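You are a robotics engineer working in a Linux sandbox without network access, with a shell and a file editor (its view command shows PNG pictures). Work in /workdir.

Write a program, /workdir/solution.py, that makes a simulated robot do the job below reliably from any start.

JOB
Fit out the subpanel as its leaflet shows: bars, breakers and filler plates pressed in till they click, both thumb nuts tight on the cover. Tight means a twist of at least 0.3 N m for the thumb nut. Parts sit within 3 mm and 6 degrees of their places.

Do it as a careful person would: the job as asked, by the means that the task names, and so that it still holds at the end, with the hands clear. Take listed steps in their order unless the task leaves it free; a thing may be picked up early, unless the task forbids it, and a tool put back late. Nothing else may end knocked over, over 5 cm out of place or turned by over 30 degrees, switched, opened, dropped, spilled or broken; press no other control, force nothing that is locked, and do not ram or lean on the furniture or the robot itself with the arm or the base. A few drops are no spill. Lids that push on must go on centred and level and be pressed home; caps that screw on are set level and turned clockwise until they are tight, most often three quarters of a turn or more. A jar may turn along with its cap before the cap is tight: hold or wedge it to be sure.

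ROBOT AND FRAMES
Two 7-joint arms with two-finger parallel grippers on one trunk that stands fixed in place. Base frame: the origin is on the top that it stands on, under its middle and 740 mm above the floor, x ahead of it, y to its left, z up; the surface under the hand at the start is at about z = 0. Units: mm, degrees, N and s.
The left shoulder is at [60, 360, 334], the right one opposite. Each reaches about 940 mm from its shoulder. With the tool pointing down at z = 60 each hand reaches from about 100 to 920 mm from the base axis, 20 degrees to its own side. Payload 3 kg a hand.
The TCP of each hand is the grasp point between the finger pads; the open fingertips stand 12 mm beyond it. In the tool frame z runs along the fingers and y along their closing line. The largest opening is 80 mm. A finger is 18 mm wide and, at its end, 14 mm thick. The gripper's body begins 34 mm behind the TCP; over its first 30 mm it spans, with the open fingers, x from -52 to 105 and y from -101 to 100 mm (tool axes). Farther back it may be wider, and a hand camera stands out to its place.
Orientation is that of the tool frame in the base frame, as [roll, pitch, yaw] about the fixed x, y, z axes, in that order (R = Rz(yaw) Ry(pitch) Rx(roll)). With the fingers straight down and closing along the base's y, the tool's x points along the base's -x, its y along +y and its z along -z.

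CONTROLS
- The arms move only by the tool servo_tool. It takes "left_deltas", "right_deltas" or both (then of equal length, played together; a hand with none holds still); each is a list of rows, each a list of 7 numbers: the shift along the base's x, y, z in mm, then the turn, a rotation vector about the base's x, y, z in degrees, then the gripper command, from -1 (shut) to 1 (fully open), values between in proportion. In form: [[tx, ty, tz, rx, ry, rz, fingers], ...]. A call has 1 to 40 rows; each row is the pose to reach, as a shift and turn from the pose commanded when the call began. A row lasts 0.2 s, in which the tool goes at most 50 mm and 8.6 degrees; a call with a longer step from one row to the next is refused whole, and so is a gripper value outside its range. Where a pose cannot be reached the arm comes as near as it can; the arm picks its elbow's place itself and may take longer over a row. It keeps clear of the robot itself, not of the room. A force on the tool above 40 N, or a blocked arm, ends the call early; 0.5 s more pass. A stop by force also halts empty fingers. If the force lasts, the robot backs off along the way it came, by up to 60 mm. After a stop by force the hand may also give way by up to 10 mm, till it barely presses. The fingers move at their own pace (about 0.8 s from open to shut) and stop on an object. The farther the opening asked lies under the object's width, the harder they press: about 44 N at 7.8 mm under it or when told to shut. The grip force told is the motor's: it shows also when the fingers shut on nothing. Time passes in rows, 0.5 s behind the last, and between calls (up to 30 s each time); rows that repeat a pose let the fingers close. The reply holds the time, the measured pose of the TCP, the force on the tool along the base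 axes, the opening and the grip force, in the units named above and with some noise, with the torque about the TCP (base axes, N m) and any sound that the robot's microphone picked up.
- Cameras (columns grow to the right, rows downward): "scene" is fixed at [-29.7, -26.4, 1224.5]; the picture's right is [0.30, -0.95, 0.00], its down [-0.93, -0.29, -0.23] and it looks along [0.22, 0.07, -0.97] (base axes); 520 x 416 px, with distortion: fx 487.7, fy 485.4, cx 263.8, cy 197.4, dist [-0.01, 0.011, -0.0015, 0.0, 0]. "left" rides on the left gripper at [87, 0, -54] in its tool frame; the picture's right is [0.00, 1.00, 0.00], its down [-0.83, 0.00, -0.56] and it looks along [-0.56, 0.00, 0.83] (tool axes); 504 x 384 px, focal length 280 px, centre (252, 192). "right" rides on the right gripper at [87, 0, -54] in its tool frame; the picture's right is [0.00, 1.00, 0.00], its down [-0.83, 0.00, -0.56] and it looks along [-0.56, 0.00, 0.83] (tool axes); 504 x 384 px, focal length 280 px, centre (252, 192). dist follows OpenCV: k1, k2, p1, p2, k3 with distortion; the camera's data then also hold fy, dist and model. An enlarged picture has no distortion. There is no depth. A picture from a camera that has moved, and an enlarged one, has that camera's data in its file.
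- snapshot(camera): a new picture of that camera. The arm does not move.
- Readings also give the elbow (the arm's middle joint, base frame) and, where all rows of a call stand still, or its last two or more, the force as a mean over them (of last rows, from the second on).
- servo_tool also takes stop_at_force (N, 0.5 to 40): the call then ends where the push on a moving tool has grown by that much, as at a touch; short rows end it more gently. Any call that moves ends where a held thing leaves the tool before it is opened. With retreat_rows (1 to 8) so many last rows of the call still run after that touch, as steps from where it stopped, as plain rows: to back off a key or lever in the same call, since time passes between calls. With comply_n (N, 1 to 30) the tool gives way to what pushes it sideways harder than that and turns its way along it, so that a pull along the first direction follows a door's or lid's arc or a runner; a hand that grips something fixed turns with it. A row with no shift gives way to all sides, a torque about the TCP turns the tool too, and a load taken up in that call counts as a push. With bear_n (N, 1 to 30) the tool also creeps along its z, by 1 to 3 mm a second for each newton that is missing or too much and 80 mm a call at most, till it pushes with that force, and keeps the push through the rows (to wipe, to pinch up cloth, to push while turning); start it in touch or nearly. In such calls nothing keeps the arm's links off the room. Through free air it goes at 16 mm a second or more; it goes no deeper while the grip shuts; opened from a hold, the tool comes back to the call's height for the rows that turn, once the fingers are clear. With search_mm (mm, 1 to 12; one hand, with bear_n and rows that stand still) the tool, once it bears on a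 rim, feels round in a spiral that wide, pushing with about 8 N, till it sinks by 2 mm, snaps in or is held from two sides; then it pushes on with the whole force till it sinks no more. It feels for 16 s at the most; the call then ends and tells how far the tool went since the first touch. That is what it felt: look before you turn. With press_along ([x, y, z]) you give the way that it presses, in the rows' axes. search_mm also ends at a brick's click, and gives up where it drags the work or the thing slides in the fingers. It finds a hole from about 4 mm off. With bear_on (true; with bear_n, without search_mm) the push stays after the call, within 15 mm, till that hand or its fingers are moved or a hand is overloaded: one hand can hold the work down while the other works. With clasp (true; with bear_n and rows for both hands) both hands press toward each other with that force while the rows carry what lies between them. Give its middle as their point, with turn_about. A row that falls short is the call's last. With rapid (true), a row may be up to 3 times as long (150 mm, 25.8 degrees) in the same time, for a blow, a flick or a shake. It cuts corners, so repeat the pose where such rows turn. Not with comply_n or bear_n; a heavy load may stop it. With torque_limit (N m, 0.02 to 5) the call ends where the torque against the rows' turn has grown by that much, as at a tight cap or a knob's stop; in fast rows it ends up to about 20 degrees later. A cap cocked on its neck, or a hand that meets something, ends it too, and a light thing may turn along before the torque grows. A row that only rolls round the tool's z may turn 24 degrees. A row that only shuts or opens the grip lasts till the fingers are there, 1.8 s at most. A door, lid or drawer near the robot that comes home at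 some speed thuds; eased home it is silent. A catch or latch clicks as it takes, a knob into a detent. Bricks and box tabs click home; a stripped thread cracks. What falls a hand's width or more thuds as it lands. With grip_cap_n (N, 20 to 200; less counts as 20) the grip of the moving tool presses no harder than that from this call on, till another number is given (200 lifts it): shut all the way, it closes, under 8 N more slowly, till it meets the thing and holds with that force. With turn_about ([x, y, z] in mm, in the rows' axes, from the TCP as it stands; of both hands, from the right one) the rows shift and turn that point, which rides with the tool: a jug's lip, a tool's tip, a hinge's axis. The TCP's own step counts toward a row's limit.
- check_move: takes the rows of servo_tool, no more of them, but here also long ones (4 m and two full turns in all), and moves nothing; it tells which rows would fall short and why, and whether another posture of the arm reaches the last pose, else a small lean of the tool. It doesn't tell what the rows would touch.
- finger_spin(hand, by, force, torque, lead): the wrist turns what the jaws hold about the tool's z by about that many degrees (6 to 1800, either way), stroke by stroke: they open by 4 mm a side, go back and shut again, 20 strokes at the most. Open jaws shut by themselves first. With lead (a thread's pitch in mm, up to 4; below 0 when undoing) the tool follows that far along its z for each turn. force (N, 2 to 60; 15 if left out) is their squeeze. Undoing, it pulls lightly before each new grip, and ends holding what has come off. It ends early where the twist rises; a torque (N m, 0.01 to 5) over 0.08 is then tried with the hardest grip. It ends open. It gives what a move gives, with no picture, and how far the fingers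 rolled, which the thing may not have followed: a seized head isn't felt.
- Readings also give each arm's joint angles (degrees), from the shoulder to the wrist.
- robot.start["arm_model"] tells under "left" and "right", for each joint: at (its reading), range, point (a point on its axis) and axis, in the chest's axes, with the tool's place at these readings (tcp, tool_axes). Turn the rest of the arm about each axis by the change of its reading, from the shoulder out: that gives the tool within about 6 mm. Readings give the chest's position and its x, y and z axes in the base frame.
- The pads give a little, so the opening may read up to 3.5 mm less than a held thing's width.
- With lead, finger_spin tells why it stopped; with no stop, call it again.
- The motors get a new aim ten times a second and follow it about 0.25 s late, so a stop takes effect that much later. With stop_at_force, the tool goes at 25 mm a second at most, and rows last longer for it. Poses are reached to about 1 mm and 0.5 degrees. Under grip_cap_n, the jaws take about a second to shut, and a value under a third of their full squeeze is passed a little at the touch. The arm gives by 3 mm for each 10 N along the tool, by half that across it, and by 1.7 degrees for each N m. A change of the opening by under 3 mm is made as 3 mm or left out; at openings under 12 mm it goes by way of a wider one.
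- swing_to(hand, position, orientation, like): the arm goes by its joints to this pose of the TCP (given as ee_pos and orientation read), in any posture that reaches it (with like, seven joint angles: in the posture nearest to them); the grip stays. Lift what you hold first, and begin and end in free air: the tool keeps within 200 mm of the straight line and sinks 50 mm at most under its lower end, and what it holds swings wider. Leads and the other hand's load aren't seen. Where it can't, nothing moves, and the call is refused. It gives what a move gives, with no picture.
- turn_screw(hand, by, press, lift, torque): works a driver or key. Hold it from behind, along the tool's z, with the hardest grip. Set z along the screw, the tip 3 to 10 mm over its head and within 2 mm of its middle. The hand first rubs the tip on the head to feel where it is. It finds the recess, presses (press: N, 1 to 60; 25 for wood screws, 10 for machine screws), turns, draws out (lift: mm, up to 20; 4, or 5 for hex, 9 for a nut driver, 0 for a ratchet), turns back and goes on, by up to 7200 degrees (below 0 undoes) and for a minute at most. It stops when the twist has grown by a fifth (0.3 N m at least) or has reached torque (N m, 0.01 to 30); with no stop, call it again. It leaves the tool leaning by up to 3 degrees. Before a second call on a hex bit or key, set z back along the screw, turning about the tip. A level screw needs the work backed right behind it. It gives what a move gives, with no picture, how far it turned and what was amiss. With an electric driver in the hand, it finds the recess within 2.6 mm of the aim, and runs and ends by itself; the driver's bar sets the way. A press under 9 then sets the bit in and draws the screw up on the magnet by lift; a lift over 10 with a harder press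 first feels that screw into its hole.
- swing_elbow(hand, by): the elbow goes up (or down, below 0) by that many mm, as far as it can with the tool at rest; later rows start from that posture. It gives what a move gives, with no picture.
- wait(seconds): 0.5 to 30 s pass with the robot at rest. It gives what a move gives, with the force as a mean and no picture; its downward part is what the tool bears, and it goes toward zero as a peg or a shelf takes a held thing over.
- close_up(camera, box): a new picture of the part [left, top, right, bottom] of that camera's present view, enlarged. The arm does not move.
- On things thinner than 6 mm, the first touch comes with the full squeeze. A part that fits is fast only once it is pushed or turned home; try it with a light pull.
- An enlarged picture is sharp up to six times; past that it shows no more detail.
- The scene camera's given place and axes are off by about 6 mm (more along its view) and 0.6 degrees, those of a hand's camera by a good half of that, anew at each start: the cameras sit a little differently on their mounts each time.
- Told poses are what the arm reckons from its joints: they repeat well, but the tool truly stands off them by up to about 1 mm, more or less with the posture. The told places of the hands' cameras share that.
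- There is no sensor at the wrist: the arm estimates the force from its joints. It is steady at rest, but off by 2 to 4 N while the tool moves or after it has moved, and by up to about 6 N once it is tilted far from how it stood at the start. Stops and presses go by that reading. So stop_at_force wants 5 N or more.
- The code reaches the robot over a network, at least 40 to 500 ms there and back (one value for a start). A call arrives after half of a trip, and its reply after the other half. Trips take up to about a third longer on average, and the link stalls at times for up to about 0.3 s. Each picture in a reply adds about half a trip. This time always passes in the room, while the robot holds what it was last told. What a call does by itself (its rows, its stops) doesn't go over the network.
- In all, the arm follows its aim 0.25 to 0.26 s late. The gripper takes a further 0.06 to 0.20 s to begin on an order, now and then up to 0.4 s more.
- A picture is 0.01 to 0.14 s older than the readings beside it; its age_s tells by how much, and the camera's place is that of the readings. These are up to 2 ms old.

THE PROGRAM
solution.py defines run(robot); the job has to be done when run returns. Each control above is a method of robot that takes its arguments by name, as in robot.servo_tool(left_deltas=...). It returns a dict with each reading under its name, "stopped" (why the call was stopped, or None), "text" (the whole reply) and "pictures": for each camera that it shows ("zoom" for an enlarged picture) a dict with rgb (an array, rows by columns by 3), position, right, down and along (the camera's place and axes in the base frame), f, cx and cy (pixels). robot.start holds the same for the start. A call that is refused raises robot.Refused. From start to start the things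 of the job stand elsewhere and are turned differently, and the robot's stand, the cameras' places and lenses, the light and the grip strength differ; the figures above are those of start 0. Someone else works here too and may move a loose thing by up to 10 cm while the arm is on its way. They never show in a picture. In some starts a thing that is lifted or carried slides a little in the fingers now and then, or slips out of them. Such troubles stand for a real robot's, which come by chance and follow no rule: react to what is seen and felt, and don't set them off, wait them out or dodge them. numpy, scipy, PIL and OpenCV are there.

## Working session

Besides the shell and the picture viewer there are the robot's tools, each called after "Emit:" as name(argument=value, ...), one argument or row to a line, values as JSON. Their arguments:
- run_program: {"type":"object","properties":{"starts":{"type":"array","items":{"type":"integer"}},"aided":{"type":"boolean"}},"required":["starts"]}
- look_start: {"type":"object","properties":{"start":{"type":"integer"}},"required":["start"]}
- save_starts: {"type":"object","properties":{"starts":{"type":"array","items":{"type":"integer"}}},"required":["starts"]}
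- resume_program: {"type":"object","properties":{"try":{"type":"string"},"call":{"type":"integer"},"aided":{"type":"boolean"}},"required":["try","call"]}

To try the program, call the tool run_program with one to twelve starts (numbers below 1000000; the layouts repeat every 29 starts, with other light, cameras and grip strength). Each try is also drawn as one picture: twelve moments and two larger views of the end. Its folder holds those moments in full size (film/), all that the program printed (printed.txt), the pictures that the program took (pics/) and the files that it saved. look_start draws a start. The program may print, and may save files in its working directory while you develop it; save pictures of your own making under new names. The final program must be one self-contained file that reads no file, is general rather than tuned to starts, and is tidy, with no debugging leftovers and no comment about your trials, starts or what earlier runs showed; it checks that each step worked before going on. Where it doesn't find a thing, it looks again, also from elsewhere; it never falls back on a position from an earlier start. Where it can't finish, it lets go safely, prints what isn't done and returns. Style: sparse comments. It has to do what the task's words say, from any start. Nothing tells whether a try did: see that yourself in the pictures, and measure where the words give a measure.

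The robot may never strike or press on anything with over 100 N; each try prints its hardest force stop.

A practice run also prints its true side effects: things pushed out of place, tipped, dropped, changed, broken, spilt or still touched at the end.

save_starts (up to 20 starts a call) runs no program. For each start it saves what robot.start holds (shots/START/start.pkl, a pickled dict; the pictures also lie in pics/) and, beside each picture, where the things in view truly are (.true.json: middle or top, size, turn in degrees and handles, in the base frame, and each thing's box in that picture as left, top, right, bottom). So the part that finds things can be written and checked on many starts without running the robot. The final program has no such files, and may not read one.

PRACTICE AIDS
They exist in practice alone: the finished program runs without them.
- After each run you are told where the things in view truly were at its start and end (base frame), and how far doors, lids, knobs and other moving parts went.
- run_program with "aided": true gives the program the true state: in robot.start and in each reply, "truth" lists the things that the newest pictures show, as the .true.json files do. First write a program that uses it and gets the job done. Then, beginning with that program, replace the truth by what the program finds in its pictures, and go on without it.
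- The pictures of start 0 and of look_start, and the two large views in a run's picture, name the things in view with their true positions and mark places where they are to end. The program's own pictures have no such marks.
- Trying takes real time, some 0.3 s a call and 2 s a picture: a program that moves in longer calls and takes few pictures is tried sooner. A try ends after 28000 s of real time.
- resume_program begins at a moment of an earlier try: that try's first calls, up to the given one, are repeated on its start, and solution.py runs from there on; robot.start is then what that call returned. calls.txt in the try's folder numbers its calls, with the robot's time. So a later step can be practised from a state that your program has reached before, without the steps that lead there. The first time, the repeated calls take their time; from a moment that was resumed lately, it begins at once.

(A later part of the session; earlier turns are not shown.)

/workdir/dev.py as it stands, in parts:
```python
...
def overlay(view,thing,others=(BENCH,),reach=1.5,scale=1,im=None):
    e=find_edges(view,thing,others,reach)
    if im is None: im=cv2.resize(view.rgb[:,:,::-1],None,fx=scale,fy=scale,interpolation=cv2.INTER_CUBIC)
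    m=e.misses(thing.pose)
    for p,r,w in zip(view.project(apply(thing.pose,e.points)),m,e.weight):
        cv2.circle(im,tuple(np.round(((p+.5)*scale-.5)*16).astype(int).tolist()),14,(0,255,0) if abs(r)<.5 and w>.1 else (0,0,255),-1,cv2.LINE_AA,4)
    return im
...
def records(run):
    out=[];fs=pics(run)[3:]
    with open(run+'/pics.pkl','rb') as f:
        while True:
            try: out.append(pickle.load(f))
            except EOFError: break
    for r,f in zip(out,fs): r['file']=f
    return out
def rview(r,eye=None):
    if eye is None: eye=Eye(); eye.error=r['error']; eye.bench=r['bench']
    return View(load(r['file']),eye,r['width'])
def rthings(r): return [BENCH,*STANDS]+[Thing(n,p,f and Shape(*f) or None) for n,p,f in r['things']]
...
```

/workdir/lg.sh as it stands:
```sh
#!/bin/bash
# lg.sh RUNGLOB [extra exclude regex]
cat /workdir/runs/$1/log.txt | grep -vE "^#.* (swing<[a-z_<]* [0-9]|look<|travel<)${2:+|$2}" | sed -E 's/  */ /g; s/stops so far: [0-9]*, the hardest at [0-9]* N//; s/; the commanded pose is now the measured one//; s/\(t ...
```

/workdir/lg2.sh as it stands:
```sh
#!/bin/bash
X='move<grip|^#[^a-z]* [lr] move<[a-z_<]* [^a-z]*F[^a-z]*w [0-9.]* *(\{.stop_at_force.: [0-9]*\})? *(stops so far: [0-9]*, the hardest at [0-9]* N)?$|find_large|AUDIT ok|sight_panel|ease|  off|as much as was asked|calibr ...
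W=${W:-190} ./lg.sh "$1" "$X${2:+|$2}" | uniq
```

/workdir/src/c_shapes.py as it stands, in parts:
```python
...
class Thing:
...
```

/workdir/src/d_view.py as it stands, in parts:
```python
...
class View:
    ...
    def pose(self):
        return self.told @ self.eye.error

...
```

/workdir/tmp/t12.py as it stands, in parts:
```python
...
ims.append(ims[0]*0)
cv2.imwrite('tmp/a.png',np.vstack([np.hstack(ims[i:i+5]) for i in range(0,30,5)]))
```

View /workdir/runs/024_start0/film.png

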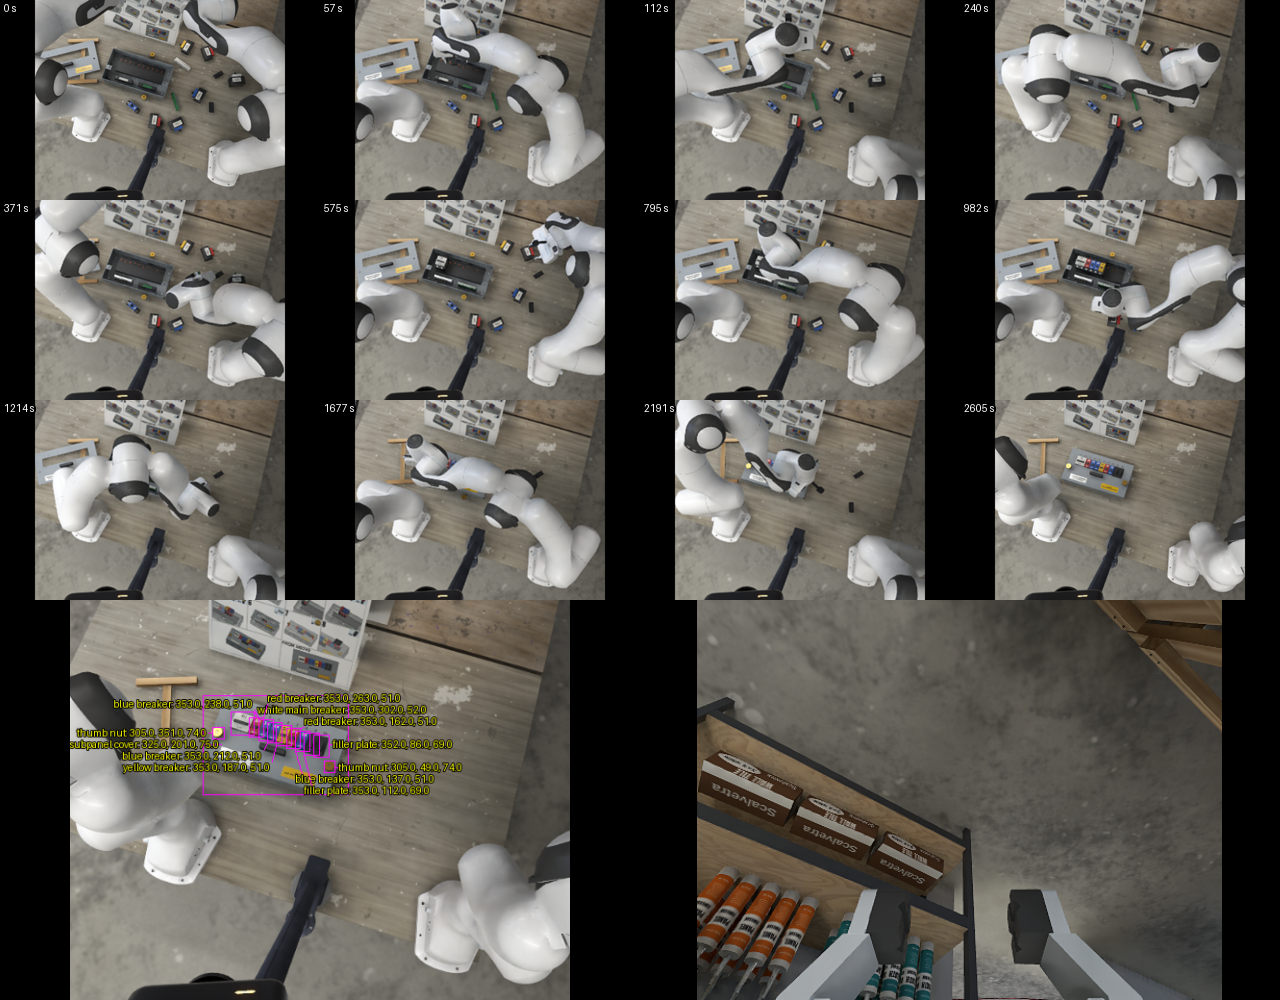

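```bash
cd /workdir && W=210 ./lg2.sh '024_start13' | awk '/put_in/{f=1} f' | head -75
```

```text
>> put_in white bar call 163 t 226.7
>> pick white bar [499.44 -41.01 7.41] right 9.23 24 [20. 8.52 12. ] [-0.26 -0.97 -0. ]
 locate 0.9s ['white bar'] [499.44 -41.01 7.41] -> white bar [499.35 -41.08 7.41] z [0.25 -0.94 -0.21] x [0.97 0.26 -0. ] 0.81
# 169 r move<feel<pick 243.2 [520.1 -35. 76.1] F [-0.4 -0.8 1.3] w 40.0 {'stop_at_force': 10.0}
# 170 r move<feel<pick 247.2 [520.3 -35.6 15.5] F [-1.3 -0.3 2.1] w 40.0 {'stop_at_force': 10.0}
# 171 r move<feel<pick 248.0 [518.4 -35.7 16.1] F [-0.9 -0.9 1.5] w 40.0 {'stop_at_force': 10.0}
 gauge 0.2s True 0.92 0.92 [20.55 8.48 12.01] [-0.26 -0.97 0. ]
 gauge 0.2s True 0.89 0.89 [20.55 8.53 12.02] [-0.26 -0.97 0. ]
>> hand_over 16 [-12. 0. 15.92] [0.26 -0. -0.97]
 gauge 0.2s True 0.98 0.98 [20.56 8.65 11.62] [-0.26 -0.97 0. ]
# 186 l move<feel<hand_over 273.3 [351.9 -251.7 174.9] F [-1.7 1.8 2.3] w 35.8 {'stop_at_force': 10.0}
# 187 l move<feel<hand_over 276.8 [376.8 -265.9 146.1] F [-1.3 0.9 1.1] w 35.8 {'stop_at_force': 10.0}
 gauge 1.4s True 0.42 0.6 [-15.03 -4.54 -15.73] [0.28 0. -0.96]
 gauge 1.1s True 0.72 0.75 [-14.94 -4.48 -15.71] [0.28 0. -0.96]
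>> set_down [461.25 395.52 24.89] [-0.28 0. 0.96]
 gauge 1.1s True 0.6 0.78 [-14.91 -4.41 -15.69] [0.28 -0. -0.96]
# 199 l move<feel<set_down 305.6 [480.6 399.8 30.7] F [0.3 1.1 4.4] w 15.0 {'stop_at_force': 10.0}
 gauge 1.1s True 0.61 0.77 [-14.86 -4.25 -26.03] [0.32 -0. -0.95]
 locate 1.4s ['white bar'] [457.88 395.53 36.4 ] -> white bar [472.71 400.22 12. ] z [0. 0. 1.] x [1. -0. -0.] 0.57
SETBACK 206 the white bar lies differently
>> pick white bar [472.71 400.22 12. ] left 3.14 16 [0. 0. 15.92] [0.26 -0. -0.97]
 locate 1.0s ['white bar'] [472.71 400.22 12. ] -> white bar [471.74 399.72 12. ] z [0. 0. 1.] x [-1. 0. 0.] 0.65
# 212 l move<feel<pick 327.1 [473.6 399.4 75.9] F [1.2 4.2 0.7] w 32.4 {'stop_at_force': 10.0}
# 213 l move<feel<pick 330.9 [473.8 399.4 16.1] F [2.7 1.3 3.3] w 32.4 {'stop_at_force': 10.0}
# 214 l move<feel<pick 332.0 [471.2 399.3 16.1] F [1.8 2.4 3.4] w 32.4 {'stop_at_force': 10.0}
 gauge 1.4s True 0.71 0.88 [4.71 0.12 22.02] [0.07 -0. -1. ]
 gauge 1.4s True 0.79 0.83 [4.8 0.05 22.03] [0.07 -0. -1. ]
>> set_down [500. -40. 0.] [0. 0. 1.]
 gauge 0.3s True 0.8 0.8 [4.82 0.15 22.06] [0.07 -0. -1. ]
# 222 l move<feel<set_down 351.2 [495.3 -38.6 38.1] F [3.3 2.2 0.9] w 15.0 {'stop_at_force': 10.0}
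 gauge 2.1s True 0.79 0.8 [4.87 0.1 22.08] [0.07 -0. -1. ]
 locate 2.4s ['white bar'] [500. -40. 12.] -> white bar [497.63 -39.02 12. ] z [0. 0. 1.] x [-0.86 0.5 0. ] 0.56
>> pick white bar [497.63 -39.02 12. ] right 3.25 16 [0. 0. 14.] [-0. -0. -1.]
 locate 1.5s ['white bar'] [497.63 -39.02 12. ] -> white bar [495.1 -38.59 12. ] z [0. 0. 1.] x [-0.86 0.5 -0. ] 0.55
# 239 r move<feel<pick 385.6 [494.6 -38.4 74.6] F [-1.4 -2.3 2.7] w 32.4 {'stop_at_force': 10.0}
# 240 r move<feel<pick 389.6 [495.2 -38.9 13.5] F [-1.1 -0.2 1.2] w 32.4 {'stop_at_force': 10.0}
# 241 r move<feel<pick 390.4 [495.2 -38.9 14.6] F [-0.5 -0.3 0.9] w 32.4 {'stop_at_force': 10.0}
 gauge 0.2s True 0.91 0.91 [0.36 0.23 14.07] [-0. -0. -1.]
 gauge 1.9s False 0.53 0.54 [0.36 0.23 14.07] [-0. -0. -1.]
>> set_down [480. -320. 0.] [0. 0. 1.]
 gauge 1.8s False 0.5 0.61 [0.36 0.23 14.07] [-0. -0. -1.]
# 249 r move<feel<set_down 410.4 [479.9 -319.7 29.6] F [-0.5 -0.1 0.7] w 15.0 {'stop_at_force': 10.0}
 gauge 1.5s True 0.66 0.7 [0.4 0.18 14.11] [-0. -0. -1.]
 locate 1.2s ['white bar'] [480. -320. 12.] -> white bar [478.52 -316.8 12. ] z [0. 0. 1.] x [-0.5 0.87 -0. ] 0.58
>> pick white bar [478.52 -316.8 12. ] right 3.1 16 [0. 0. 14.] [-0. -0. -1.]
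 locate 1.0s ['white bar'] [478.52 -316.8 12. ] -> white bar [479.66 -318.94 12. ] z [0. 0. 1.] x [-0.5 0.87 -0. ] 0.91
# 262 r move<feel<pick 436.4 [479.5 -318.9 73.3] F [-2.4 -0.2 1.9] w 31.8 {'stop_at_force': 10.0}
# 263 r move<feel<pick 440.2 [479.7 -318.2 14.3] F [-1.6 0.9 2.4] w 31.8 {'stop_at_force': 10.0}
# 264 r move<feel<pick 441.0 [480.1 -319.7 14.3] F [-2. 1.4 1.8] w 31.8 {'stop_at_force': 10.0}
 gauge 0.2s True 0.83 0.83 [-0.38 -0.15 14.07] [0. 0. -1.]
 gauge 1.3s True 0.77 0.93 [-0.46 -0.25 14.13] [0. 0. -1.]
>> seat white bar right 2.96 [0. -1. 0.]
 gauge 2.3s True 0.59 0.79 [-9.84 0.04 20.32] [-0.22 0. -0.98]
SETBACK 271 the white bar has slid in the fingers
>> set_down [480. -320. 0.] [0. 0. 1.]
 gauge 1.6s True 0.59 0.73 [-3.24 -0. 27.81] [-0.55 0. -0.84]
# 275 r move<feel<set_down 469.6 [477.3 -318.7 43.4] F [-1.6 0. 0.9] w 15.0 {'stop_at_force': 10.0}
 gauge 1.5s True 0.47 0.9 [13.86 -0.05 33.37] [-0.55 0. -0.83]
 locate 1.0s ['white bar'] [480. -320. 12.] -> white bar [479.16 -318.78 12. ] z [0. 0. 1.] x [0.87 -0.49 0. ] 0.43
>> pick white bar [479.16 -318.78 12. ] right 3.67 16 [0. 0. 15.92] [-0.26 -0. -0.97]
 locate 1.0s ['white bar'] [479.16 -318.78 12. ] -> white bar [480.02 -319.37 12. ] z [0. 0. 1.] x [0.86 -0.5 0. ] 0.66
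# 289 r move<feel<pick 495.0 [482.8 -320.8 76.2] F [-2.9 0.6 1.9] w 32.2 {'stop_at_force': 10.0}
# 290 r move<feel<pick 499.0 [480.8 -319.9 16. ] F [-1.4 0. 1.9] w 32.2 {'stop_at_force': 10.0}
# 291 r move<feel<pick 499.9 [479.7 -319.1 15.9] F [-1.1 -0.3 1.2] w 32.2 {'stop_at_force': 10.0}
 gauge 0.2s True 0.82 0.82 [-1.24 -0.05 16.22] [-0.26 -0. -0.97]
 gauge 1.1s True 0.73 0.92 [-0.26 -0.32 15.98] [-0.4 -0. -0.92]
>> set_down [500. -40. 0.] [0. 0. 1.]
 gauge 0.2s True 0.99 0.99 [-0.21 -0.34 15.97] [-0.4 -0. -0.92]
# 299 r move<feel<set_down 517.4 [499.8 -40.1 32.5] F [-1.1 1.7 2.2] w 15.0 {'stop_at_force': 10.0}
 gauge 0.2s True 0.93 0.93 [-0.21 -0.3 15.97] [-0.4 -0. -0.92]
 locate 1.0s ['white bar'] [500. -40. 12.] -> white bar [499.3 -39.31 12. ] z [0. 0. 1.] x [1. -0. -0.] 0.69
>> pick white bar [499.3 -39.31 12. ] left 3.51 16 [0. 0. 15.92] [-0.26 -0. -0.97]
 locate 1.6s ['white bar'] [499.3 -39.31 12. ] -> white bar [500.8 -39.14 12. ] z [0. 0. 1.] x [1. -0. -0.] 0.59
# 315 l move<feel<pick 545.3 [502.8 -39.6 75.7] F [0.9 3.3 3. ] w 31.6 {'stop_at_force': 10.0}
# 316 l move<feel<pick 549.1 [502.2 -39.2 15.6] F [0.8 2.9 1.5] w 31.6 {'stop_at_force': 10.0}
```

```bash
cd /workdir && cat src/d_view.py src/e_find.py && cat dev.py
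```

```text
# ---------------------------------------------------------------- pictures and edge fitting

# Each paint against the bench, in logarithms: least, usual and most brightness, then red over green and green over blue.
LOOKS = np.array([
    [-0.9, 0.0, 0.25, 0.0, 0.0],
    [-4.0, -0.9, -0.3, -0.06, -0.11],
    [0.1, 0.45, 2.0, -0.05, -0.08],
    [-1.5, -0.32, 0.3, 0.9, -0.05],
    [-1.5, -0.2, 0.3, -0.42, -0.63],
    [-1.3, -0.13, 0.7, 0.15, 1.15],
    [-1.5, -0.3, 0.3, -0.62, 0.3],
    [-1.3, -0.08, 0.7, 0.17, 0.66],
    [-1.0, -0.2, 0.7, 0.45, 0.35],
    [-0.5, 0.1, 0.5, -0.09, -0.135],
    [-0.7, 0.08, 0.4, 0.15, 0.24],
    [-1.0, 0.1, 2.0, -0.05, -0.1],
    [-9.0, 0.0, 9.0, 0.0, 0.0],
])
TINTS = np.exp(LOOKS[:, [1, 3, 4]] @ np.array([[3, 3, 3], [2, -1, -1], [1, 1, -2]]) / 3)
NEUTRAL = np.array([-0.06, -0.11])


def tones(rgb):
    logs = np.log(rgb + 6.0)
    return logs.mean(-1), -np.diff(logs, axis=-1)


class Eye:
    """A hand's camera: how it truly sits on its mount, and how it sees the bench's colour."""

    MOUNT = np.array([[0, -0.8268, -0.5625, 87], [1, 0, 0, 0], [0, -0.5625, 0.8268, -54], [0, 0, 0, 1]])

    def __init__(self):
        self.error = np.eye(4)
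        self.bench = np.array([140.0, 130.0, 115.0])

    def learn_bench(self, views):
        ground = np.stack(np.meshgrid(np.arange(60, 600, 8), np.arange(-560, 700, 8), [0]), -1)[:, :, 0]
        colours = np.concatenate([sample(view.smooth, view.project(ground))[view.inside(view.project(ground))]
                                  for view in views])
        hues = tones(colours)[1]
        mode = np.median(hues, 0)
        for _ in range(10):
            near = np.linalg.norm(hues - mode, axis=1) < 0.04
            mode = hues[near].mean(0)
        self.bench = colours[near].mean(0)


class View:
    def __init__(self, picture, eye, opening=80.0):
        self.eye, self.rgb, self.focal = eye, picture["rgb"], picture["f"]
        self.centre = np.array([picture["cx"], picture["cy"]]) - 0.5
        self.size = np.array(self.rgb.shape[1::-1])
        self.told = shift(*picture["position"])
        self.told[:3, :3] = np.transpose([picture["right"], picture["down"], picture["along"]])
        self.smooth = cv2.GaussianBlur(self.rgb.astype(np.float32), (0, 0), 1.0)
        self.fingers = Thing("fingers", self.told @ inverse(Eye.MOUNT), Shape(*finger_blocks(opening, 1.0)))

    @property
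    def pose(self):
        return self.told @ self.eye.error

    def project(self, points, pose=None):
        local = apply(inverse(self.pose if pose is None else pose), points)
        return self.centre + self.focal * local[..., :2] / np.maximum(local[..., 2:], 1)

    def rays(self, pixels):
        flat = (pixels - self.centre) / self.focal
        return unit(np.concatenate([flat, np.ones_like(flat[..., :1])], -1)) @ self.pose[:3, :3].T

    def inside(self, pixels, margin=2):
        return ((pixels >= margin) & (pixels <= self.size - 1 - margin)).all(-1)

    def misfits(self):
        """For each paint a picture of how badly the pixels match it, from 0 to 1."""
        (light, hue), (bench_light, bench_hue) = tones(self.smooth), tones(self.eye.bench)
        light, hue = (light - bench_light).astype(np.float32), (hue - bench_hue).astype(np.float32)
        for _ in range(3):
            bare = (np.linalg.norm(hue, axis=2) < 0.045) & (light > -1.2) & (light < 0.6)
            if bare.mean() > 0.2:
                hue -= hue[bare].mean(0)
        bare = bare.astype(np.float32)
        blurred = [cv2.GaussianBlur(cv2.resize(v, None, fx=1 / 8, fy=1 / 8, interpolation=cv2.INTER_AREA), (0, 0),
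                                    min(self.focal / 45, 25)) for v in (light * bare, bare)]
        light -= cv2.resize(blurred[0] / (blurred[1] + 0.02), self.size)
        noise = 0.02 + 1.2 / (self.smooth.mean(2) + 6)
        glare = np.clip((self.smooth.max(2) - 235) / 15, 0, 1)
        out = []
        for paint, (least, _, most, *usual) in enumerate(LOOKS[:ANY].astype(np.float32)):
            off, width = hue - usual, noise
            if RED <= paint <= COPPER:
                vivid = (usual - NEUTRAL).astype(np.float32)
                off = off - np.clip(off @ vivid / (vivid @ vivid), -0.5, 0.5)[..., None] * vivid
                width = noise + 0.06 * np.linalg.norm(vivid)
            elif paint == BLACK:
                width = noise + 0.15 * np.maximum(0, -0.5 - light) + 0.4 * np.maximum(0, -1.2 - light)
            square = (off ** 2).sum(2) / width ** 2 + ((light - np.clip(light, least, most)) / 0.12) ** 2
            misfit = np.clip((square - 1) / 8, 0, 1)
            out.append((misfit * (1 - 0.8 * glare) if paint in (WHITE, YELLOW, BRASS, METAL) else misfit).astype(np.float32))
        out[BRASS] = np.minimum(out[BRASS], out[WHITE] + 0.4)
        return out + [np.full_like(light, 0.3)]


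def sample(image, pixels):
    return cv2.remap(image, pixels.astype(np.float32), None, cv2.INTER_LINEAR, borderMode=cv2.BORDER_REPLICATE)


@dataclass
class Edges:
    """Edge points of a model, and where across each the picture shows that edge."""
    view: View
    points: np.ndarray
    normals: np.ndarray
    found: np.ndarray
    scale: np.ndarray
    weight: np.ndarray

    def misses(self, pose, camera=None):
        pixels = self.view.project(apply(pose, self.points), camera)
        return ((pixels - self.found) * self.normals).sum(1) / self.scale


def find_edges(view, thing, others, reach):
    """Looks for each visible change of paint within `reach` mm of where the model has it."""
    local, ways = thing.shape.edges
    points, origin = apply(thing.pose, local), view.pose[:3, 3]
    across = np.cross(unit(points - origin), ways @ thing.pose[:3, :3].T)
    keep = view.inside(view.project(points), 6) & (np.linalg.norm(across, axis=1) > 0.3)
    local, points, across = local[keep], points[keep], unit(across[keep])
    scene = [thing, view.fingers, *others]
    distance = np.linalg.norm(points - origin, axis=1)
    (depth_a, paint_a, hit_a), (depth_b, paint_b, hit_b) = (
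        cast(scene, origin, unit(points + side * across - origin)) for side in (-0.25, 0.25))
    hidden_a, hidden_b = depth_a < distance - 2, depth_b < distance - 2
    keep = ((paint_a != paint_b) & ((hit_a == 0) | (hit_b == 0)) & (hit_a != 1) & (hit_b != 1)
            & ~(hidden_a & hidden_b) & ~(hidden_a & (hit_a != 0)) & ~(hidden_b & (hit_b != 0)))
    local, points, across, paint_a, paint_b = (v[keep] for v in (local, points, across, paint_a, paint_b))
    pixels = view.project(points)
    normals = view.project(points + across) - pixels
    tangents = unit(view.project(points + np.cross(across, unit(points - origin))) - pixels)
    normals -= tangents * (normals * tangents).sum(1, keepdims=True)
    scale, normals = np.linalg.norm(normals, axis=1), unit(normals)
    if not len(points):
        return Edges(view, local, normals, pixels, scale, scale)
    count = int(np.clip(reach * np.median(scale), 2, 30)) * 2 + 2
    steps = np.arange(-count, count + 1) / 2
    lines = pixels[:, None] + steps[:, None] * normals[:, None]
    profile = sum(sample(view.smooth, lines + k * tangents[:, None]) for k in (-1.5, 0, 1.5)) / (3 * view.eye.bench)
    slope = np.gradient(profile, 0.5, axis=1)
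    response = np.einsum("nkc,nc->nk", slope, unit(TINTS[paint_b] - TINTS[paint_a]))
    vague = (np.maximum(paint_a, paint_b) >= METAL) | (np.minimum(paint_a, paint_b) == TABLE) & np.isin(paint_a + paint_b, (BRASS, GREY))
    response[vague] = np.linalg.norm(slope[vague], axis=2)
    best = (response * np.exp(-0.5 * (2 * steps / count) ** 2))[:, 1:-1].argmax(1) + 1
    before, peak, after = (response[np.arange(len(best)), best + k] for k in (-1, 0, 1))
    offset = steps[best] + np.clip(0.25 * (after - before) / np.maximum(2 * peak - before - after, 1e-6), -0.75, 0.75)
    weight = np.clip(peak / 0.06 - 0.2, 0, 1) * (np.abs(best - count) < count - 1) * np.where(vague, 0.6, 1)
    return Edges(view, local, normals, pixels + offset[:, None] * normals, scale, weight)


RESTING, FREE = (50, 50, 0.02, 0.02, 0.02, 50), (50,) * 6


def nudged(pose, step, pivot):
    return pivot @ stepped(np.eye(4), step) @ inverse(pivot) @ pose


def fit(thing, views, others, slack=RESTING, reaches=(4, 2.5, 1.5, 1), pivot=None):
    """The pose that lays the model's edges on the pictures', and the share of the edges that were found there."""
    step, pivot, share = np.zeros(6), shift(*thing.middle) if pivot is None else pivot, 0.0
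    for reach in reaches:
        found = [find_edges(view, thing.at(nudged(thing.pose, step, pivot)), others, reach) for view in views]
        weight = np.concatenate([edges.weight for edges in found])
        if weight.sum() < 8:
            return thing.pose, 0.0

        def misses(trial):
            return np.concatenate([edges.misses(nudged(thing.pose, trial, pivot)) for edges in found])

        step = robust_solve(misses, step, weight, reach / 4, slack)
        tolerance = np.concatenate([np.maximum(0.7, 0.8 / edges.scale) for edges in found])
        share = np.mean((np.abs(misses(step)) < tolerance) & (weight > 0.1))
    return nudged(thing.pose, step, pivot), share


def robust_solve(misses, guess, weight, spread, slack):
    """Gauss-Newton with Cauchy weights; `slack` is how far each unknown may plausibly lie from zero."""
    miss = misses(guess)
    jacobian = np.transpose([(misses(guess + 0.01 * probe) - miss) / 0.01 for probe in np.eye(len(guess))])
    prior, step = 1 / np.square(slack), np.zeros(len(guess))
    for width in (4 * spread, 2 * spread, spread, spread, spread):
        trust = weight / (1 + ((miss + jacobian @ step) / width) ** 2)
        step = -np.linalg.solve(jacobian.T * trust @ jacobian + np.diag(prior), jacobian.T * trust @ miss + prior * guess)
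    return guess + step


def calibrate(panel, views):
    """Corrects the mount of the views' camera and the panel's pose together."""
    eye, pivot = views[0].eye, shift(*panel.middle)
    slack = np.r_[RESTING, 10, 10, 10, 1, 1, 1]
    for reach in (8, 6, 4, 2.5, 1.5, 1, 1):
        found = [find_edges(view, panel, [BENCH], reach) for view in views]

        def misses(trial):
            pose, error = nudged(panel.pose, trial[:6], pivot), stepped(eye.error, trial[6:])
            return np.concatenate([edges.misses(pose, edges.view.told @ error) for edges in found])

        step = robust_solve(misses, np.zeros(12), np.concatenate([edges.weight for edges in found]), reach / 4, slack)
        panel.pose, eye.error = nudged(panel.pose, step[:6], pivot), stepped(eye.error, step[6:])


# ---------------------------------------------------------------- finding things

# How things come to rest, and how likely each way is.
RESTS = {
    "breaker": [(np.eye(4), 1), (turn(Y, -90), 1), (turn(Y, 90), 1), *[(turn(X, angle), 0.85) for angle in (90, -90, 137, -137, -155)]],
    "bar": [(np.eye(4), 1), (turn(X, 102), 1), (turn(X, 180), 0.75)],
    "plate": [(np.eye(4), 1), (turn(Y, 80), 0.9), (turn(Y, 122), 0.9), (turn(Y, 180), 0.8)],
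    "nut": [(np.eye(4), 1), *[(turn(X, angle), 0.9) for angle in (90, 49, 180)]],
}
KEY_PAINTS = {"red breaker": RED, "blue breaker": BLUE, "yellow breaker": YELLOW, "green bar": GREEN,
              "thumb nut": BRASS, "main breaker": WHITE, "white bar": WHITE, "filler plate": BLACK}
WORK_LOW, WORK_HIGH = np.array([-40, -680]), np.array([780, 820])


def settled(shape, pose, floor=0.0):
    return shift(z=floor - apply(pose, shape.edges[0])[:, 2].min()) @ pose


def search(view, name, spot, others, spread, floor=0.0, yaws=range(0, 360, 15)):
    """Tries the thing in all its resting poses round a spot; gives the best scores with their poses and odds."""
    shape = SHAPES[name]
    thing, origin = Thing(name, np.eye(4)), view.pose[:3, 3]
    cell = max(1.5, 0.38 * np.sqrt(shape.radius), shape.radius / 24)
    inner = int(1.25 * shape.radius / cell) + 2
    outer = inner + int(spread / cell)
    ticks = np.arange(-outer, outer + 1) * cell
    plane = np.stack(np.meshgrid(spot[0] + ticks, spot[1] + ticks, [floor + 15]), -1)[:, :, 0]
    rays, pixels = unit(plane - origin), view.project(plane)
    depth, behind, _ = (v.reshape(plane.shape[:2]) for v in cast([view.fingers, *others], origin, rays.reshape(-1, 3)))
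    misfits = np.array([sample(image, pixels) for image in view.misfits])
    clear = view.inside(pixels) & (behind != ANY) & (origin[2] + depth * rays[..., 2] < floor + 8)
    unexplained = np.take_along_axis(misfits, behind[None], 0)[0] * clear
    gains = ((unexplained - misfits) * clear).astype(np.float32)
    core = rays[outer - inner:outer + inner + 1, outer - inner:outer + inner + 1]

    def attempt(lying, yaw):
        pose = shift(*spot[:2]) @ turn(Z, yaw) @ lying
        _, paints, hit = (v.reshape(core.shape[:2]) for v in cast([thing.at(pose)], origin, core.reshape(-1, 3)))
        body = (hit == 0).astype(np.float32)
        score = -0.5 * cv2.matchTemplate(unexplained, cv2.dilate(body, np.ones((5, 5))) - body, cv2.TM_CCORR)
        for paint in set(shape.paints) - {ANY}:
            score += cv2.matchTemplate(gains[paint], (paints == paint).astype(np.float32), cv2.TM_CCORR)
        _, best, _, place = cv2.minMaxLoc(score)
        return best * cell ** 2, shift(*(np.array(place) - (outer - inner)) * cell) @ pose, yaw

    results, by_score = [], operator.itemgetter(0)
    for rest, odds in RESTS.get(thing.kind, [(np.eye(4), 1)]):
        lying = settled(shape, rest, floor)
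        lying = shift(*-apply(lying, shape.middle)[:2]) @ lying
        rough = max((attempt(lying, yaw) for yaw in yaws), key=by_score)[2]
        score, pose, _ = max((attempt(lying, rough + fine) for fine in range(-9, 10, 3)), key=by_score)
        results.append((score * odds, pose, odds))
    return sorted(results, key=by_score, reverse=True)


def agreement(view, thing, others):
    """How well the picture's colours bear out the thing (1 at best), the area they explain and the share in sight."""
    origin = view.pose[:3, 3]
    corners = view.project(apply(thing.pose, thing.shape.corners))
    scale = view.focal / apply(inverse(view.pose), thing.middle)[2]
    cell = max(0.8, thing.shape.radius / 50)
    low, high = np.clip([corners.min(0) - 6 * scale, corners.max(0) + 6 * scale], -view.size, 2 * view.size)
    if scale <= 0 or (high - low).min() < 3 * cell * scale:
        return 0.0, 0.0, 0.0
    pixels = np.stack(np.meshgrid(*[np.arange(a, b, cell * scale) for a, b in zip(low, high)]), -1)
    rays = view.rays(pixels).reshape(-1, 3)
    depth, paints, _ = (v.reshape(pixels.shape[:2]) for v in cast([thing], origin, rays))
    back, behind, _ = (v.reshape(pixels.shape[:2]) for v in cast([view.fingers, *others], origin, rays))
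    body = np.isfinite(depth)
    seen = body & (depth < back + 1) & view.inside(pixels) & (paints != ANY)
    if seen.sum() < 20:
        return 0.0, 0.0, 0.0
    misfits = np.array([sample(image, pixels) for image in view.misfits])
    own, other = (np.take_along_axis(misfits, v[None], 0)[0] for v in (paints, behind))
    # Upright faces are lit by the bench and take on its colour.
    height = np.where(body, depth, 0) * rays[:, 2].reshape(body.shape)
    own = np.where(np.hypot(*np.gradient(height)) > 0.4 * cell, np.minimum(own, misfits[TABLE] + 0.1), own)
    ring = (cv2.dilate(body.astype(np.uint8), np.ones((11, 11))) > cv2.dilate(body.astype(np.uint8), np.ones((5, 5))))
    ring &= view.inside(pixels) & (behind != ANY)
    spill = other[ring].sum() / max(ring.sum(), 20)
    worst = max(own[seen & (paints == paint)].sum() / max((seen & (paints == paint)).sum(), 0.1 * seen.sum())
                for paint in np.unique(paints[seen]))
    gain = ((other - own)[seen].sum() - 0.5 * other[ring].sum()) * cell ** 2
    return 1 - max(0.5 * (own[seen].mean() + worst), 0.8 * spill), gain, seen.sum() / body.sum()


def spots(view, paint, others):
    """Middles of the patches of a paint that nothing known accounts for, the largest first."""
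    pixels = np.argwhere((view.misfits[paint] < 0.3) & (view.misfits[TABLE] > 0.6))[:, ::-1]
    origin, rays = view.pose[:3, 3], view.rays(pixels)
    ground = origin + rays * ((15 - origin[2]) / np.minimum(rays[:, 2:], -0.1))
    keep = ((ground[:, :2] > WORK_LOW) & (ground[:, :2] < WORK_HIGH)).all(1) & (rays[:, 2] < -0.7)
    pixels, rays, ground = pixels[keep], rays[keep], ground[keep]
    scale = view.focal / origin[2]
    for nudge in 4 * np.array([X, -X, Y, -Y]):
        keep = cast([view.fingers, *others], origin + nudge, rays)[1] == TABLE
        pixels, rays, ground = pixels[keep], rays[keep], ground[keep]
    mask = np.zeros(view.size[::-1], np.uint8)
    mask[pixels[:, 1], pixels[:, 0]] = 1
    labels = cv2.connectedComponents(cv2.dilate(mask, np.ones((int(6 * scale) + 1,) * 2)))[1][pixels[:, 1], pixels[:, 0]]
    areas = np.bincount(labels) / scale ** 2
    least = 400 if paint in (BLACK, WHITE) else 120
    return [np.median(ground[labels == k], 0) for k in np.argsort(-areas) if least < areas[k] < 6000]


def judged(view, name, pose, others):
    """The thing fitted from that pose, with how far it can be trusted and how much of the picture it explains."""
    thing, fits = Thing(name, pose), []
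    for yaw in (0, 8, -8):
        guess = thing.at(nudged(pose, np.r_[0, 0, 0, yaw * Z], shift(*thing.middle)))
        fits.append(fit(guess, [view], others, reaches=(5, 4, 2.5, 1.5, 1)))
        if not 0.4 < fits[0][1] < 0.7:
            break
    thing.pose, share = max(fits, key=operator.itemgetter(1))
    match, gain, sight = agreement(view, thing, others)
    possible = gaps(thing.pose[None], thing.shape, others)[0] > -7
    thing.trust = match * share * min(1, sight / 0.8) * possible
    return thing, gain * (0.5 + share) * match


def locate(view, names, spot, others, spread=45, hint=None):
    """The best borne-out thing with one of the names near the spot; None if there is none."""
    best, most = None, 0.0
    for name in names:
        found = search(view, name, spot, others, spread)
        guesses = [(pose, odds) for score, pose, odds in found[:4] if score > max(50, 0.6 * found[0][0])]
        for pose, odds in guesses + ([] if hint is None else [(hint, 1.05)]):
            thing, merit = judged(view, name, pose, others)
            if thing.trust > (0.3 if pose is hint else 0.42) and merit * odds > most:
                best, most = thing, merit * odds
    return best


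def twins(thing):
    """The thing's pose and all others that its symmetry makes the same."""
    if thing.kind == "nut":
        return [thing.pose @ turn(Z, yaw) for yaw in range(0, 360, 30)]
    return [thing.pose, thing.pose @ turn(Z, 180)] if thing.kind in ("bar", "plate") else [thing.pose]


def nearest_twin(thing, pose):
    twin = min(twins(thing), key=lambda twin: apart(twin, pose)[1])
    return twin @ turn(Z, between(twin, pose)[3:] @ twin[:3, 2]) if thing.kind == "nut" else twin
import glob,json,sys,time,pickle
for _f in sorted(glob.glob('/workdir/src/[a-w]_*.py')): exec(compile(open(_f).read(),_f,'exec'))
from cam import load
from mont import mont
np.set_printoptions(precision=2,suppress=True,linewidth=200)
def pics(run): return sorted(glob.glob(run+'/pics/*.png'),key=lambda f:int(f.split('/')[-1].split('_')[0]))
def overlay(view,thing,others=(BENCH,),reach=1.5,scale=1,im=None):
    e=find_edges(view,thing,others,reach)
    if im is None: im=cv2.resize(view.rgb[:,:,::-1],None,fx=scale,fy=scale,interpolation=cv2.INTER_CUBIC)
    m=e.misses(thing.pose)
    for p,r,w in zip(view.project(apply(thing.pose,e.points)),m,e.weight):
        cv2.circle(im,tuple(np.round(((p+.5)*scale-.5)*16).astype(int).tolist()),14,(0,255,0) if abs(r)<.5 and w>.1 else (0,0,255),-1,cv2.LINE_AA,4)
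    return im
def v6(T): return between(np.eye(4),T)
NAMES={'white neutral bar':'white bar','green ground bar':'green bar','white main breaker':'main breaker','subpanel cover':'cover'}
def truth_poses(t):
    """candidate poses of a truth entry"""
    n=NAMES.get(t['name'],t['name'])
    if n not in SHAPES: return n,[]
    sh=SHAPES[n]; c=np.array(t['centre'],float)
    if 'breaker' in n and t['tilt']>45: Rs=[turn(Z,t['yaw']+k)@turn(Y,-90) for k in range(0,360,10)]; c[2]=sh.halves[0][0]
    elif 'bar' in n and t['tilt']>45: Rs=[turn(Z,t['yaw'])@turn(X,s*t['tilt']) for s in (1,-1)]; c[2]=7.4
    else: Rs=[turn(Z,t['yaw'])]
    return n,[shift(*c)@R@shift(*-sh.middle) for R in Rs]
import re,os
def calls(run,pat):
    """(number, hand) of picture calls whose log line matches"""
    return [(int(l.split()[1]),l.split()[2]) for l in open(run+'/log.txt') if l.startswith('#') and re.search(pat,l) and ('close_up' in l or 'snapshot' in l)]
def picfile(run,n):
    ns=[c[0] for c in calls(run,'')]; return pics(run)[3:][ns.index(n)]
def world(run):
    w=pickle.load(open(run+'/world.pkl','rb')); E={}
    for h,(err,b) in zip('lr',w['eyes']): E[h]=Eye(); E[h].error=err; E[h].bench=b
    return [Thing(n,p,f and Shape(*f) or None) for n,p,f in w['things']],E,w
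def after(run,pat,cpat='close_up|snapshot'):
    """(call number, hand, line) of the last picture before each log line that matches"""
    out=[];last=None
    for l in open(run+'/log.txt'):
        if l.startswith('#') and re.search(cpat,l): last=(int(l.split()[1]),l.split()[2])
        if re.search(pat,l) and last: out.append((*last,' '.join(l.split())))
    return out
def records(run):
    out=[];fs=pics(run)[3:]
    with open(run+'/pics.pkl','rb') as f:
        while True:
            try: out.append(pickle.load(f))
            except EOFError: break
    for r,f in zip(out,fs): r['file']=f
    return out
def rview(r,eye=None):
    if eye is None: eye=Eye(); eye.error=r['error']; eye.bench=r['bench']
    return View(load(r['file']),eye,r['width'])
def rthings(r): return [BENCH,*STANDS]+[Thing(n,p,f and Shape(*f) or None) for n,p,f in r['things']]
class Fake:
    def __init__(s,n): s.start=pickle.load(open(f'/workdir/shots/{n%29}/start.pkl','rb'))
```

```bash
cd /workdir && cat src/c_shapes.py
```

```text
# ---------------------------------------------------------------- shapes

TABLE, BLACK, WHITE, RED, BLUE, YELLOW, GREEN, BRASS, COPPER, GREY, WOOD, METAL, ANY = range(13)


class Shape:
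    """Painted blocks (paint, x span, y span, z span); an axis as a fifth entry makes a cylinder of one."""

    def __init__(self, *blocks):
        self.blocks, self.paints = blocks, np.array([block[0] for block in blocks])
        spans = np.array([block[1:4] for block in blocks], float)
        self.middles, self.halves = spans.mean(2), np.abs(spans[..., 1] - spans[..., 0]) / 2
        self.round = np.array([[len(block) > 4 and axis != block[4] for axis in range(3)] for block in blocks])
        self.low, self.high = spans.min((0, 2)), spans.max((0, 2))
        self.middle, self.radius = (self.low + self.high) / 2, np.linalg.norm(self.high - self.low) / 2
        self.corners = np.array(list(itertools.product(*zip(self.low, self.high))))
        self.solids = [values[self.halves.min(1) > 0.3] for values in (self.middles, self.halves, self.round)]

    def joined(self, other, place):
        return Shape(*self.blocks, *[(block[0], *np.add(block[1:4], np.reshape(place, (3, 1))), *block[4:]) for block in other.blocks])

    def cast(self, origin, rays):
        """Distance along each ray to the first block, and that block's paint."""
        start = (origin - self.middles).T[..., None]
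        rays = rays.T + 1e-9
        mid, half = -start / rays[:, None], self.halves.T[..., None] / np.abs(rays[:, None])
        near, far = (mid - half).max(0), (mid + half).min(0)
        curved = self.round.any(1)
        if curved.any():
            point = ((origin - self.middles) * self.round)[curved]
            square = self.round[curved] @ rays ** 2
            centre = -point @ rays / square
            gap = (point ** 2).sum(1) - (self.halves * self.round)[curved].max(1) ** 2
            spread = centre ** 2 - gap[:, None] / square
            spread = np.where(spread > 0, np.sqrt(np.abs(spread)), -1)
            near[curved], far[curved] = np.maximum(near[curved], centre - spread), np.minimum(far[curved], centre + spread)
        near[(near > far) | (near < 0)] = np.inf
        return near.min(0), self.paints[near.argmin(0)]

    def distance(self, points):
        """Signed distance of points from the surface."""
        best = np.full(points.shape[:-1], np.inf)
        for middle, half, curved in zip(*self.solids):
            gap = np.abs(points - middle) - half
            if curved.any():
                radial = np.linalg.norm((points - middle)[..., curved], axis=-1) - half[curved][0]
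                gap = np.stack([radial, gap[..., ~curved][..., 0]], -1)
            best = np.minimum(best, np.linalg.norm(np.maximum(gap, 0), axis=-1) + np.minimum(gap.max(-1), 0))
        return best

    def edges(self):
        """Points along all edges, with the edges' directions."""
        points, ways = [], []
        spacing = np.clip(self.radius / 30, 1.2, 3.0)
        for middle, half, curved in zip(self.middles, self.halves, self.round):
            sides = [(-1, 1) if size > 0.3 else (0,) for size in half]
            if curved.any():
                angles = np.linspace(0, 2 * np.pi, int(2 * np.pi * half[curved][0] / spacing) + 8, endpoint=False)
                (a, b), axis = np.eye(3)[curved], np.argmin(curved)
                ring = np.outer(np.cos(angles), a) + np.outer(np.sin(angles), b)
                for side in sides[axis]:
                    points.append(middle + half * (ring + side * np.eye(3)[axis]))
                    ways.append(np.cross(np.eye(3)[axis], ring))
                for along in np.linspace(-1, 1, int(2 * half[axis] / spacing) + 1)[1:-1]:
                    points.append(middle + half * (ring[::4] + along * np.eye(3)[axis]))
                    ways.append(np.tile(np.eye(3)[axis], (len(points[-1]), 1)))
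                continue
            for axis in np.flatnonzero(half > 1.6):
                along = np.linspace(-1, 1, int(2 * half[axis] / spacing) + 3)[1:-1]
                for corner in itertools.product(*[(0,) if k == axis else sides[k] for k in range(3)]):
                    points.append(middle + half * (corner + np.outer(along, np.eye(3)[axis])))
                    ways.append(np.tile(np.eye(3)[axis], (len(along), 1)))
        points, ways = np.concatenate(points), np.concatenate(ways)
        outside = self.distance(points) > -0.2
        return points[outside], ways[outside]


def span(half, middle=0.0):
    return middle - half, middle + half


PITCH, ROW_Y, PLATE_Z, RIM_Z = 25.4, 28.0, 15.0, 61.0
HOLDER_X, HOLDER_Y, HOLDER_Z = 66.0, -52.0, 29.0
STUD_X, STUD_Y, STUD_TOP = 151.0, -20.0, 81.0
SLOTS = (np.arange(10) - 4.5) * PITCH


def breaker(paint, poles=1):
    half = poles * PITCH / 2 - 0.2
    return Shape((BLACK, span(half), span(38), (0, 44)),
                 (paint, span(half), span(23), (44, 58)),
                 (BLACK, span(half - 6.3), (-8.5, -1), (58, 69)),
                 (WHITE, span(0.1, half), (-29.5, 17.5), (15.6, 38)))


def bar(paint, screws):
    return Shape((paint, span(50), span(8), (0, 10)),
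                 (METAL, span(48), span(5.5), (10, 21.5)),
                 *[(screws, span(3, x), span(3), (21.5, 24), 2) for x in range(-40, 41, 10)],
                 *[(BLACK, span(2.3, x), span(0.1, y), span(2.3, 15.8), 1) for x in range(-40, 41, 10) for y in (-5.5, 5.5)])


def panel():
    blocks = [(GREY, span(168), span(88), (0, 3)), (BLACK, span(131), span(44.2, ROW_Y), (3, PLATE_Z))]
    blocks += [(paint, span(1.1, x), span(7, 48.5), z) for x in SLOTS for paint, z in ((BLACK, (PLATE_Z, 27)), (COPPER, span(0.1, 27)))]
    for side, paint in ((-1, WHITE), (1, GREEN)):
        x = side * HOLDER_X
        blocks += [(GREY, span(1, side * 169), span(90), (0, RIM_Z)), (GREY, span(168), span(1, side * 89), (0, RIM_Z)),
                   (BLACK, span(131), span(2.7, ROW_Y + side * 41.5), (PLATE_Z, 23)),
                   (BLACK, span(50, x), span(10, HOLDER_Y), (3, HOLDER_Z)),
                   (paint, span(25, x), span(6, HOLDER_Y), span(0.1, HOLDER_Z)),
                   (GREY, (side * 141, side * 168), span(12, STUD_Y), (RIM_Z - 2, RIM_Z)),
                   (GREY, span(3, side * STUD_X), span(3, STUD_Y), (RIM_Z, STUD_TOP), 2)]
    return Shape(*blocks)


def finger_blocks(opening, margin=0.0):
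    inner = opening / 2 - margin
    steps = [(9, 0, 14, -6, 12), (9.5, 7, 19, -14, -6), (10, 11, 24, -22, -14), (10.5, 11, 27, -36, -22)]
    return [(ANY, span(half + margin), (side * (inner + near), side * (inner + far + 2 * margin)), (back, front + margin))
            for half, near, far, back, front in steps for side in (-1, 1)]


SHAPES = {
    "white bar": bar(WHITE, METAL),
    "green bar": bar(GREEN, GREEN),
    "main breaker": breaker(WHITE, 2),
    "red breaker": breaker(RED),
    "blue breaker": breaker(BLUE),
    "yellow breaker": breaker(YELLOW),
    "filler plate": Shape((BLACK, span(11), span(23.3), (0, 7.5)),
                          (BLACK, span(12.4), span(28), (7.5, 10)),
                          (BLACK, span(5), span(14), (10, 22))),
    "thumb nut": Shape((BRASS, span(13.2), span(13.2), (6, 18), 2), (BRASS, span(8), span(8), (0, 6), 2),
                       *[(BLACK, span(3.2), span(3.2), span(0.1, z), 2) for z in (0, 18)]),
    "cover": Shape((GREY, span(170), (-90, ROW_Y - 24.3), (0, 3)), (GREY, span(170), (ROW_Y + 24.3, 90), (0, 3)),
                   *[(GREY, (side * 128.4, side * 170), span(24.3, ROW_Y), (0, 3)) for side in (-1, 1)],
                   *[(ANY, span(3.6, side * STUD_X), span(3.6, STUD_Y), span(0.1, 3), 2) for side in (-1, 1)],
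                   (BLACK, span(35), span(7, -21), (3, 25)),
                   (WHITE, span(45, -85), span(14, -64), span(0.1, 3)),
                   (YELLOW, span(45, 85), span(14, -64), span(0.1, 3))),
    "panel": panel(),
    "rest": Shape((WOOD, span(10), span(110), (0, 18)), *[(WOOD, span(85), span(10, y), (0, 18)) for y in (-120, 120)]),
    "leaflet": Shape((WHITE, span(210), (0, 300), (-3, 0)), (ANY, span(208), (0, 300), (-170, -3))),
}


@dataclass(eq=False)
class Thing:
    name: str
    pose: np.ndarray
    shape: Shape = None
    trust: float = 1.0

    def __post_init__(self):
        self.shape = self.shape or SHAPES[self.name]

    @property
    def kind(self):
        return self.name.split()[-1]

    @property
    def middle(self):
        return apply(self.pose, self.shape.middle)

    def distance(self, points):
        return self.shape.distance(apply(inverse(self.pose), points))

    def at(self, pose):
        return Thing(self.name, pose, self.shape)


BENCH = Thing("bench", np.eye(4), Shape((TABLE, (-100, 900), span(1000), (-40, 0))))
CLUTTER = BENCH.at(shift(z=65))
STANDS = [Thing("back of the bench", shift(750) @ turn(Y, 28), Shape((ANY, (0, 150), span(1000), (0, 300)))),
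          Thing("mast", np.eye(4), Shape((ANY, span(57), span(57), (0, 70), 2), (ANY, (-130, 76), span(36), (60, 105)),
                                         (ANY, (-150, 25), span(25), (105, 900)))),
          *[Thing("arm base", shift(60, y, 0), Shape((ANY, span(76), span(76), (0, 400), 2),
                                                     (ANY, (-155, 0), span(96), (0, 22)),
                                                     (ANY, (-140, 0), span(76), (0, 140)))) for y in (360, -360)]]


def cast(things, origin, rays):
    """Distance, paint and index of the first thing along each ray."""
    depth, paint, which = np.full(len(rays), np.inf), np.full(len(rays), ANY), np.full(len(rays), -1)
    for index, thing in enumerate(things):
        towards = thing.middle - origin
        near = np.flatnonzero(towards @ towards - np.maximum(rays @ towards, 0) ** 2 < thing.shape.radius ** 2)
        if len(near):
            distance, colour = thing.shape.cast(apply(inverse(thing.pose), origin), rays[near] @ thing.pose[:3, :3])
            first = distance < depth[near]
            depth[near[first]], paint[near[first]], which[near[first]] = distance[first], colour[first], index
    return depth, paint, which
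```

```bash
cd /workdir && cat mont.py && cat > vw.py <<'EOF'
"""vw.py RUN cols scale n n n : pictures with the believed things (before the picture) drawn -> tmp/a.png"""
from dev import *
run='runs/'+sys.argv[1]; R={r['n']:r for r in records(run)}; ims=[]; ns=sorted(R)
for a in sys.argv[4:]:
    raw=a.endswith('r'); n=int(a.rstrip('r')); n=min(ns,key=lambda k:abs(k-n)); r=R[n]; v=rview(r); T=rthings(r); sc=float(sys.argv[3])*504/v.size[0]
    im=cv2.resize(v.rgb[:,:,::-1],None,fx=sc,fy=sc,interpolation=cv2.INTER_AREA)
    if not raw:
        for t in ([Thing(r['load'][0],v.fingers.pose@r['load'][1])] if r['load'] else T[5:]):
            try: im=overlay(v,t,[o for o in T if o is not t],scale=sc,im=im)
            except Exception as e: pass
    cv2.putText(im,f"{n} {r['hand'][0]} {r['who'][5:]}",(3,14),0,.45,(0,255,255),1); ims.append(im)
c=int(sys.argv[2]); h,w=max(i.shape[0] for i in ims),max(i.shape[1] for i in ims); M=np.zeros((h*-(-len(ims)//c),w*c,3),np.uint8)
for k,i in enumerate(ims): M[k//c*h:k//c*h+i.shape[0],k%c*w:k%c*w+i.shape[1]]=i
cv2.imwrite('tmp/a.png',M)
EOF
export OMP_NUM_THREADS=1; python3 vw.py 024_start13 3 0.9 182 184 189 192 216 243 245 266 271
```

```text
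import sys, cv2, numpy as np
def mont(ims, cols, out, scale=1.0):
    ims=[cv2.imread(i) if isinstance(i,str) else i for i in ims]
    h=max(i.shape[0] for i in ims); w=max(i.shape[1] for i in ims)
    rows=(len(ims)+cols-1)//cols
    M=np.zeros((rows*h,cols*w,3),np.uint8)
    for k,i in enumerate(ims):
        r,c=divmod(k,cols); M[r*h:r*h+i.shape[0],c*w:c*w+i.shape[1]]=i
    if scale!=1: M=cv2.resize(M,None,fx=scale,fy=scale,interpolation=cv2.INTER_AREA if scale<1 else cv2.INTER_CUBIC)
    cv2.imwrite(out,M)
if __name__=='__main__':
    mont(sys.argv[4:],int(sys.argv[2]),sys.argv[1],float(sys.argv[3]))
```

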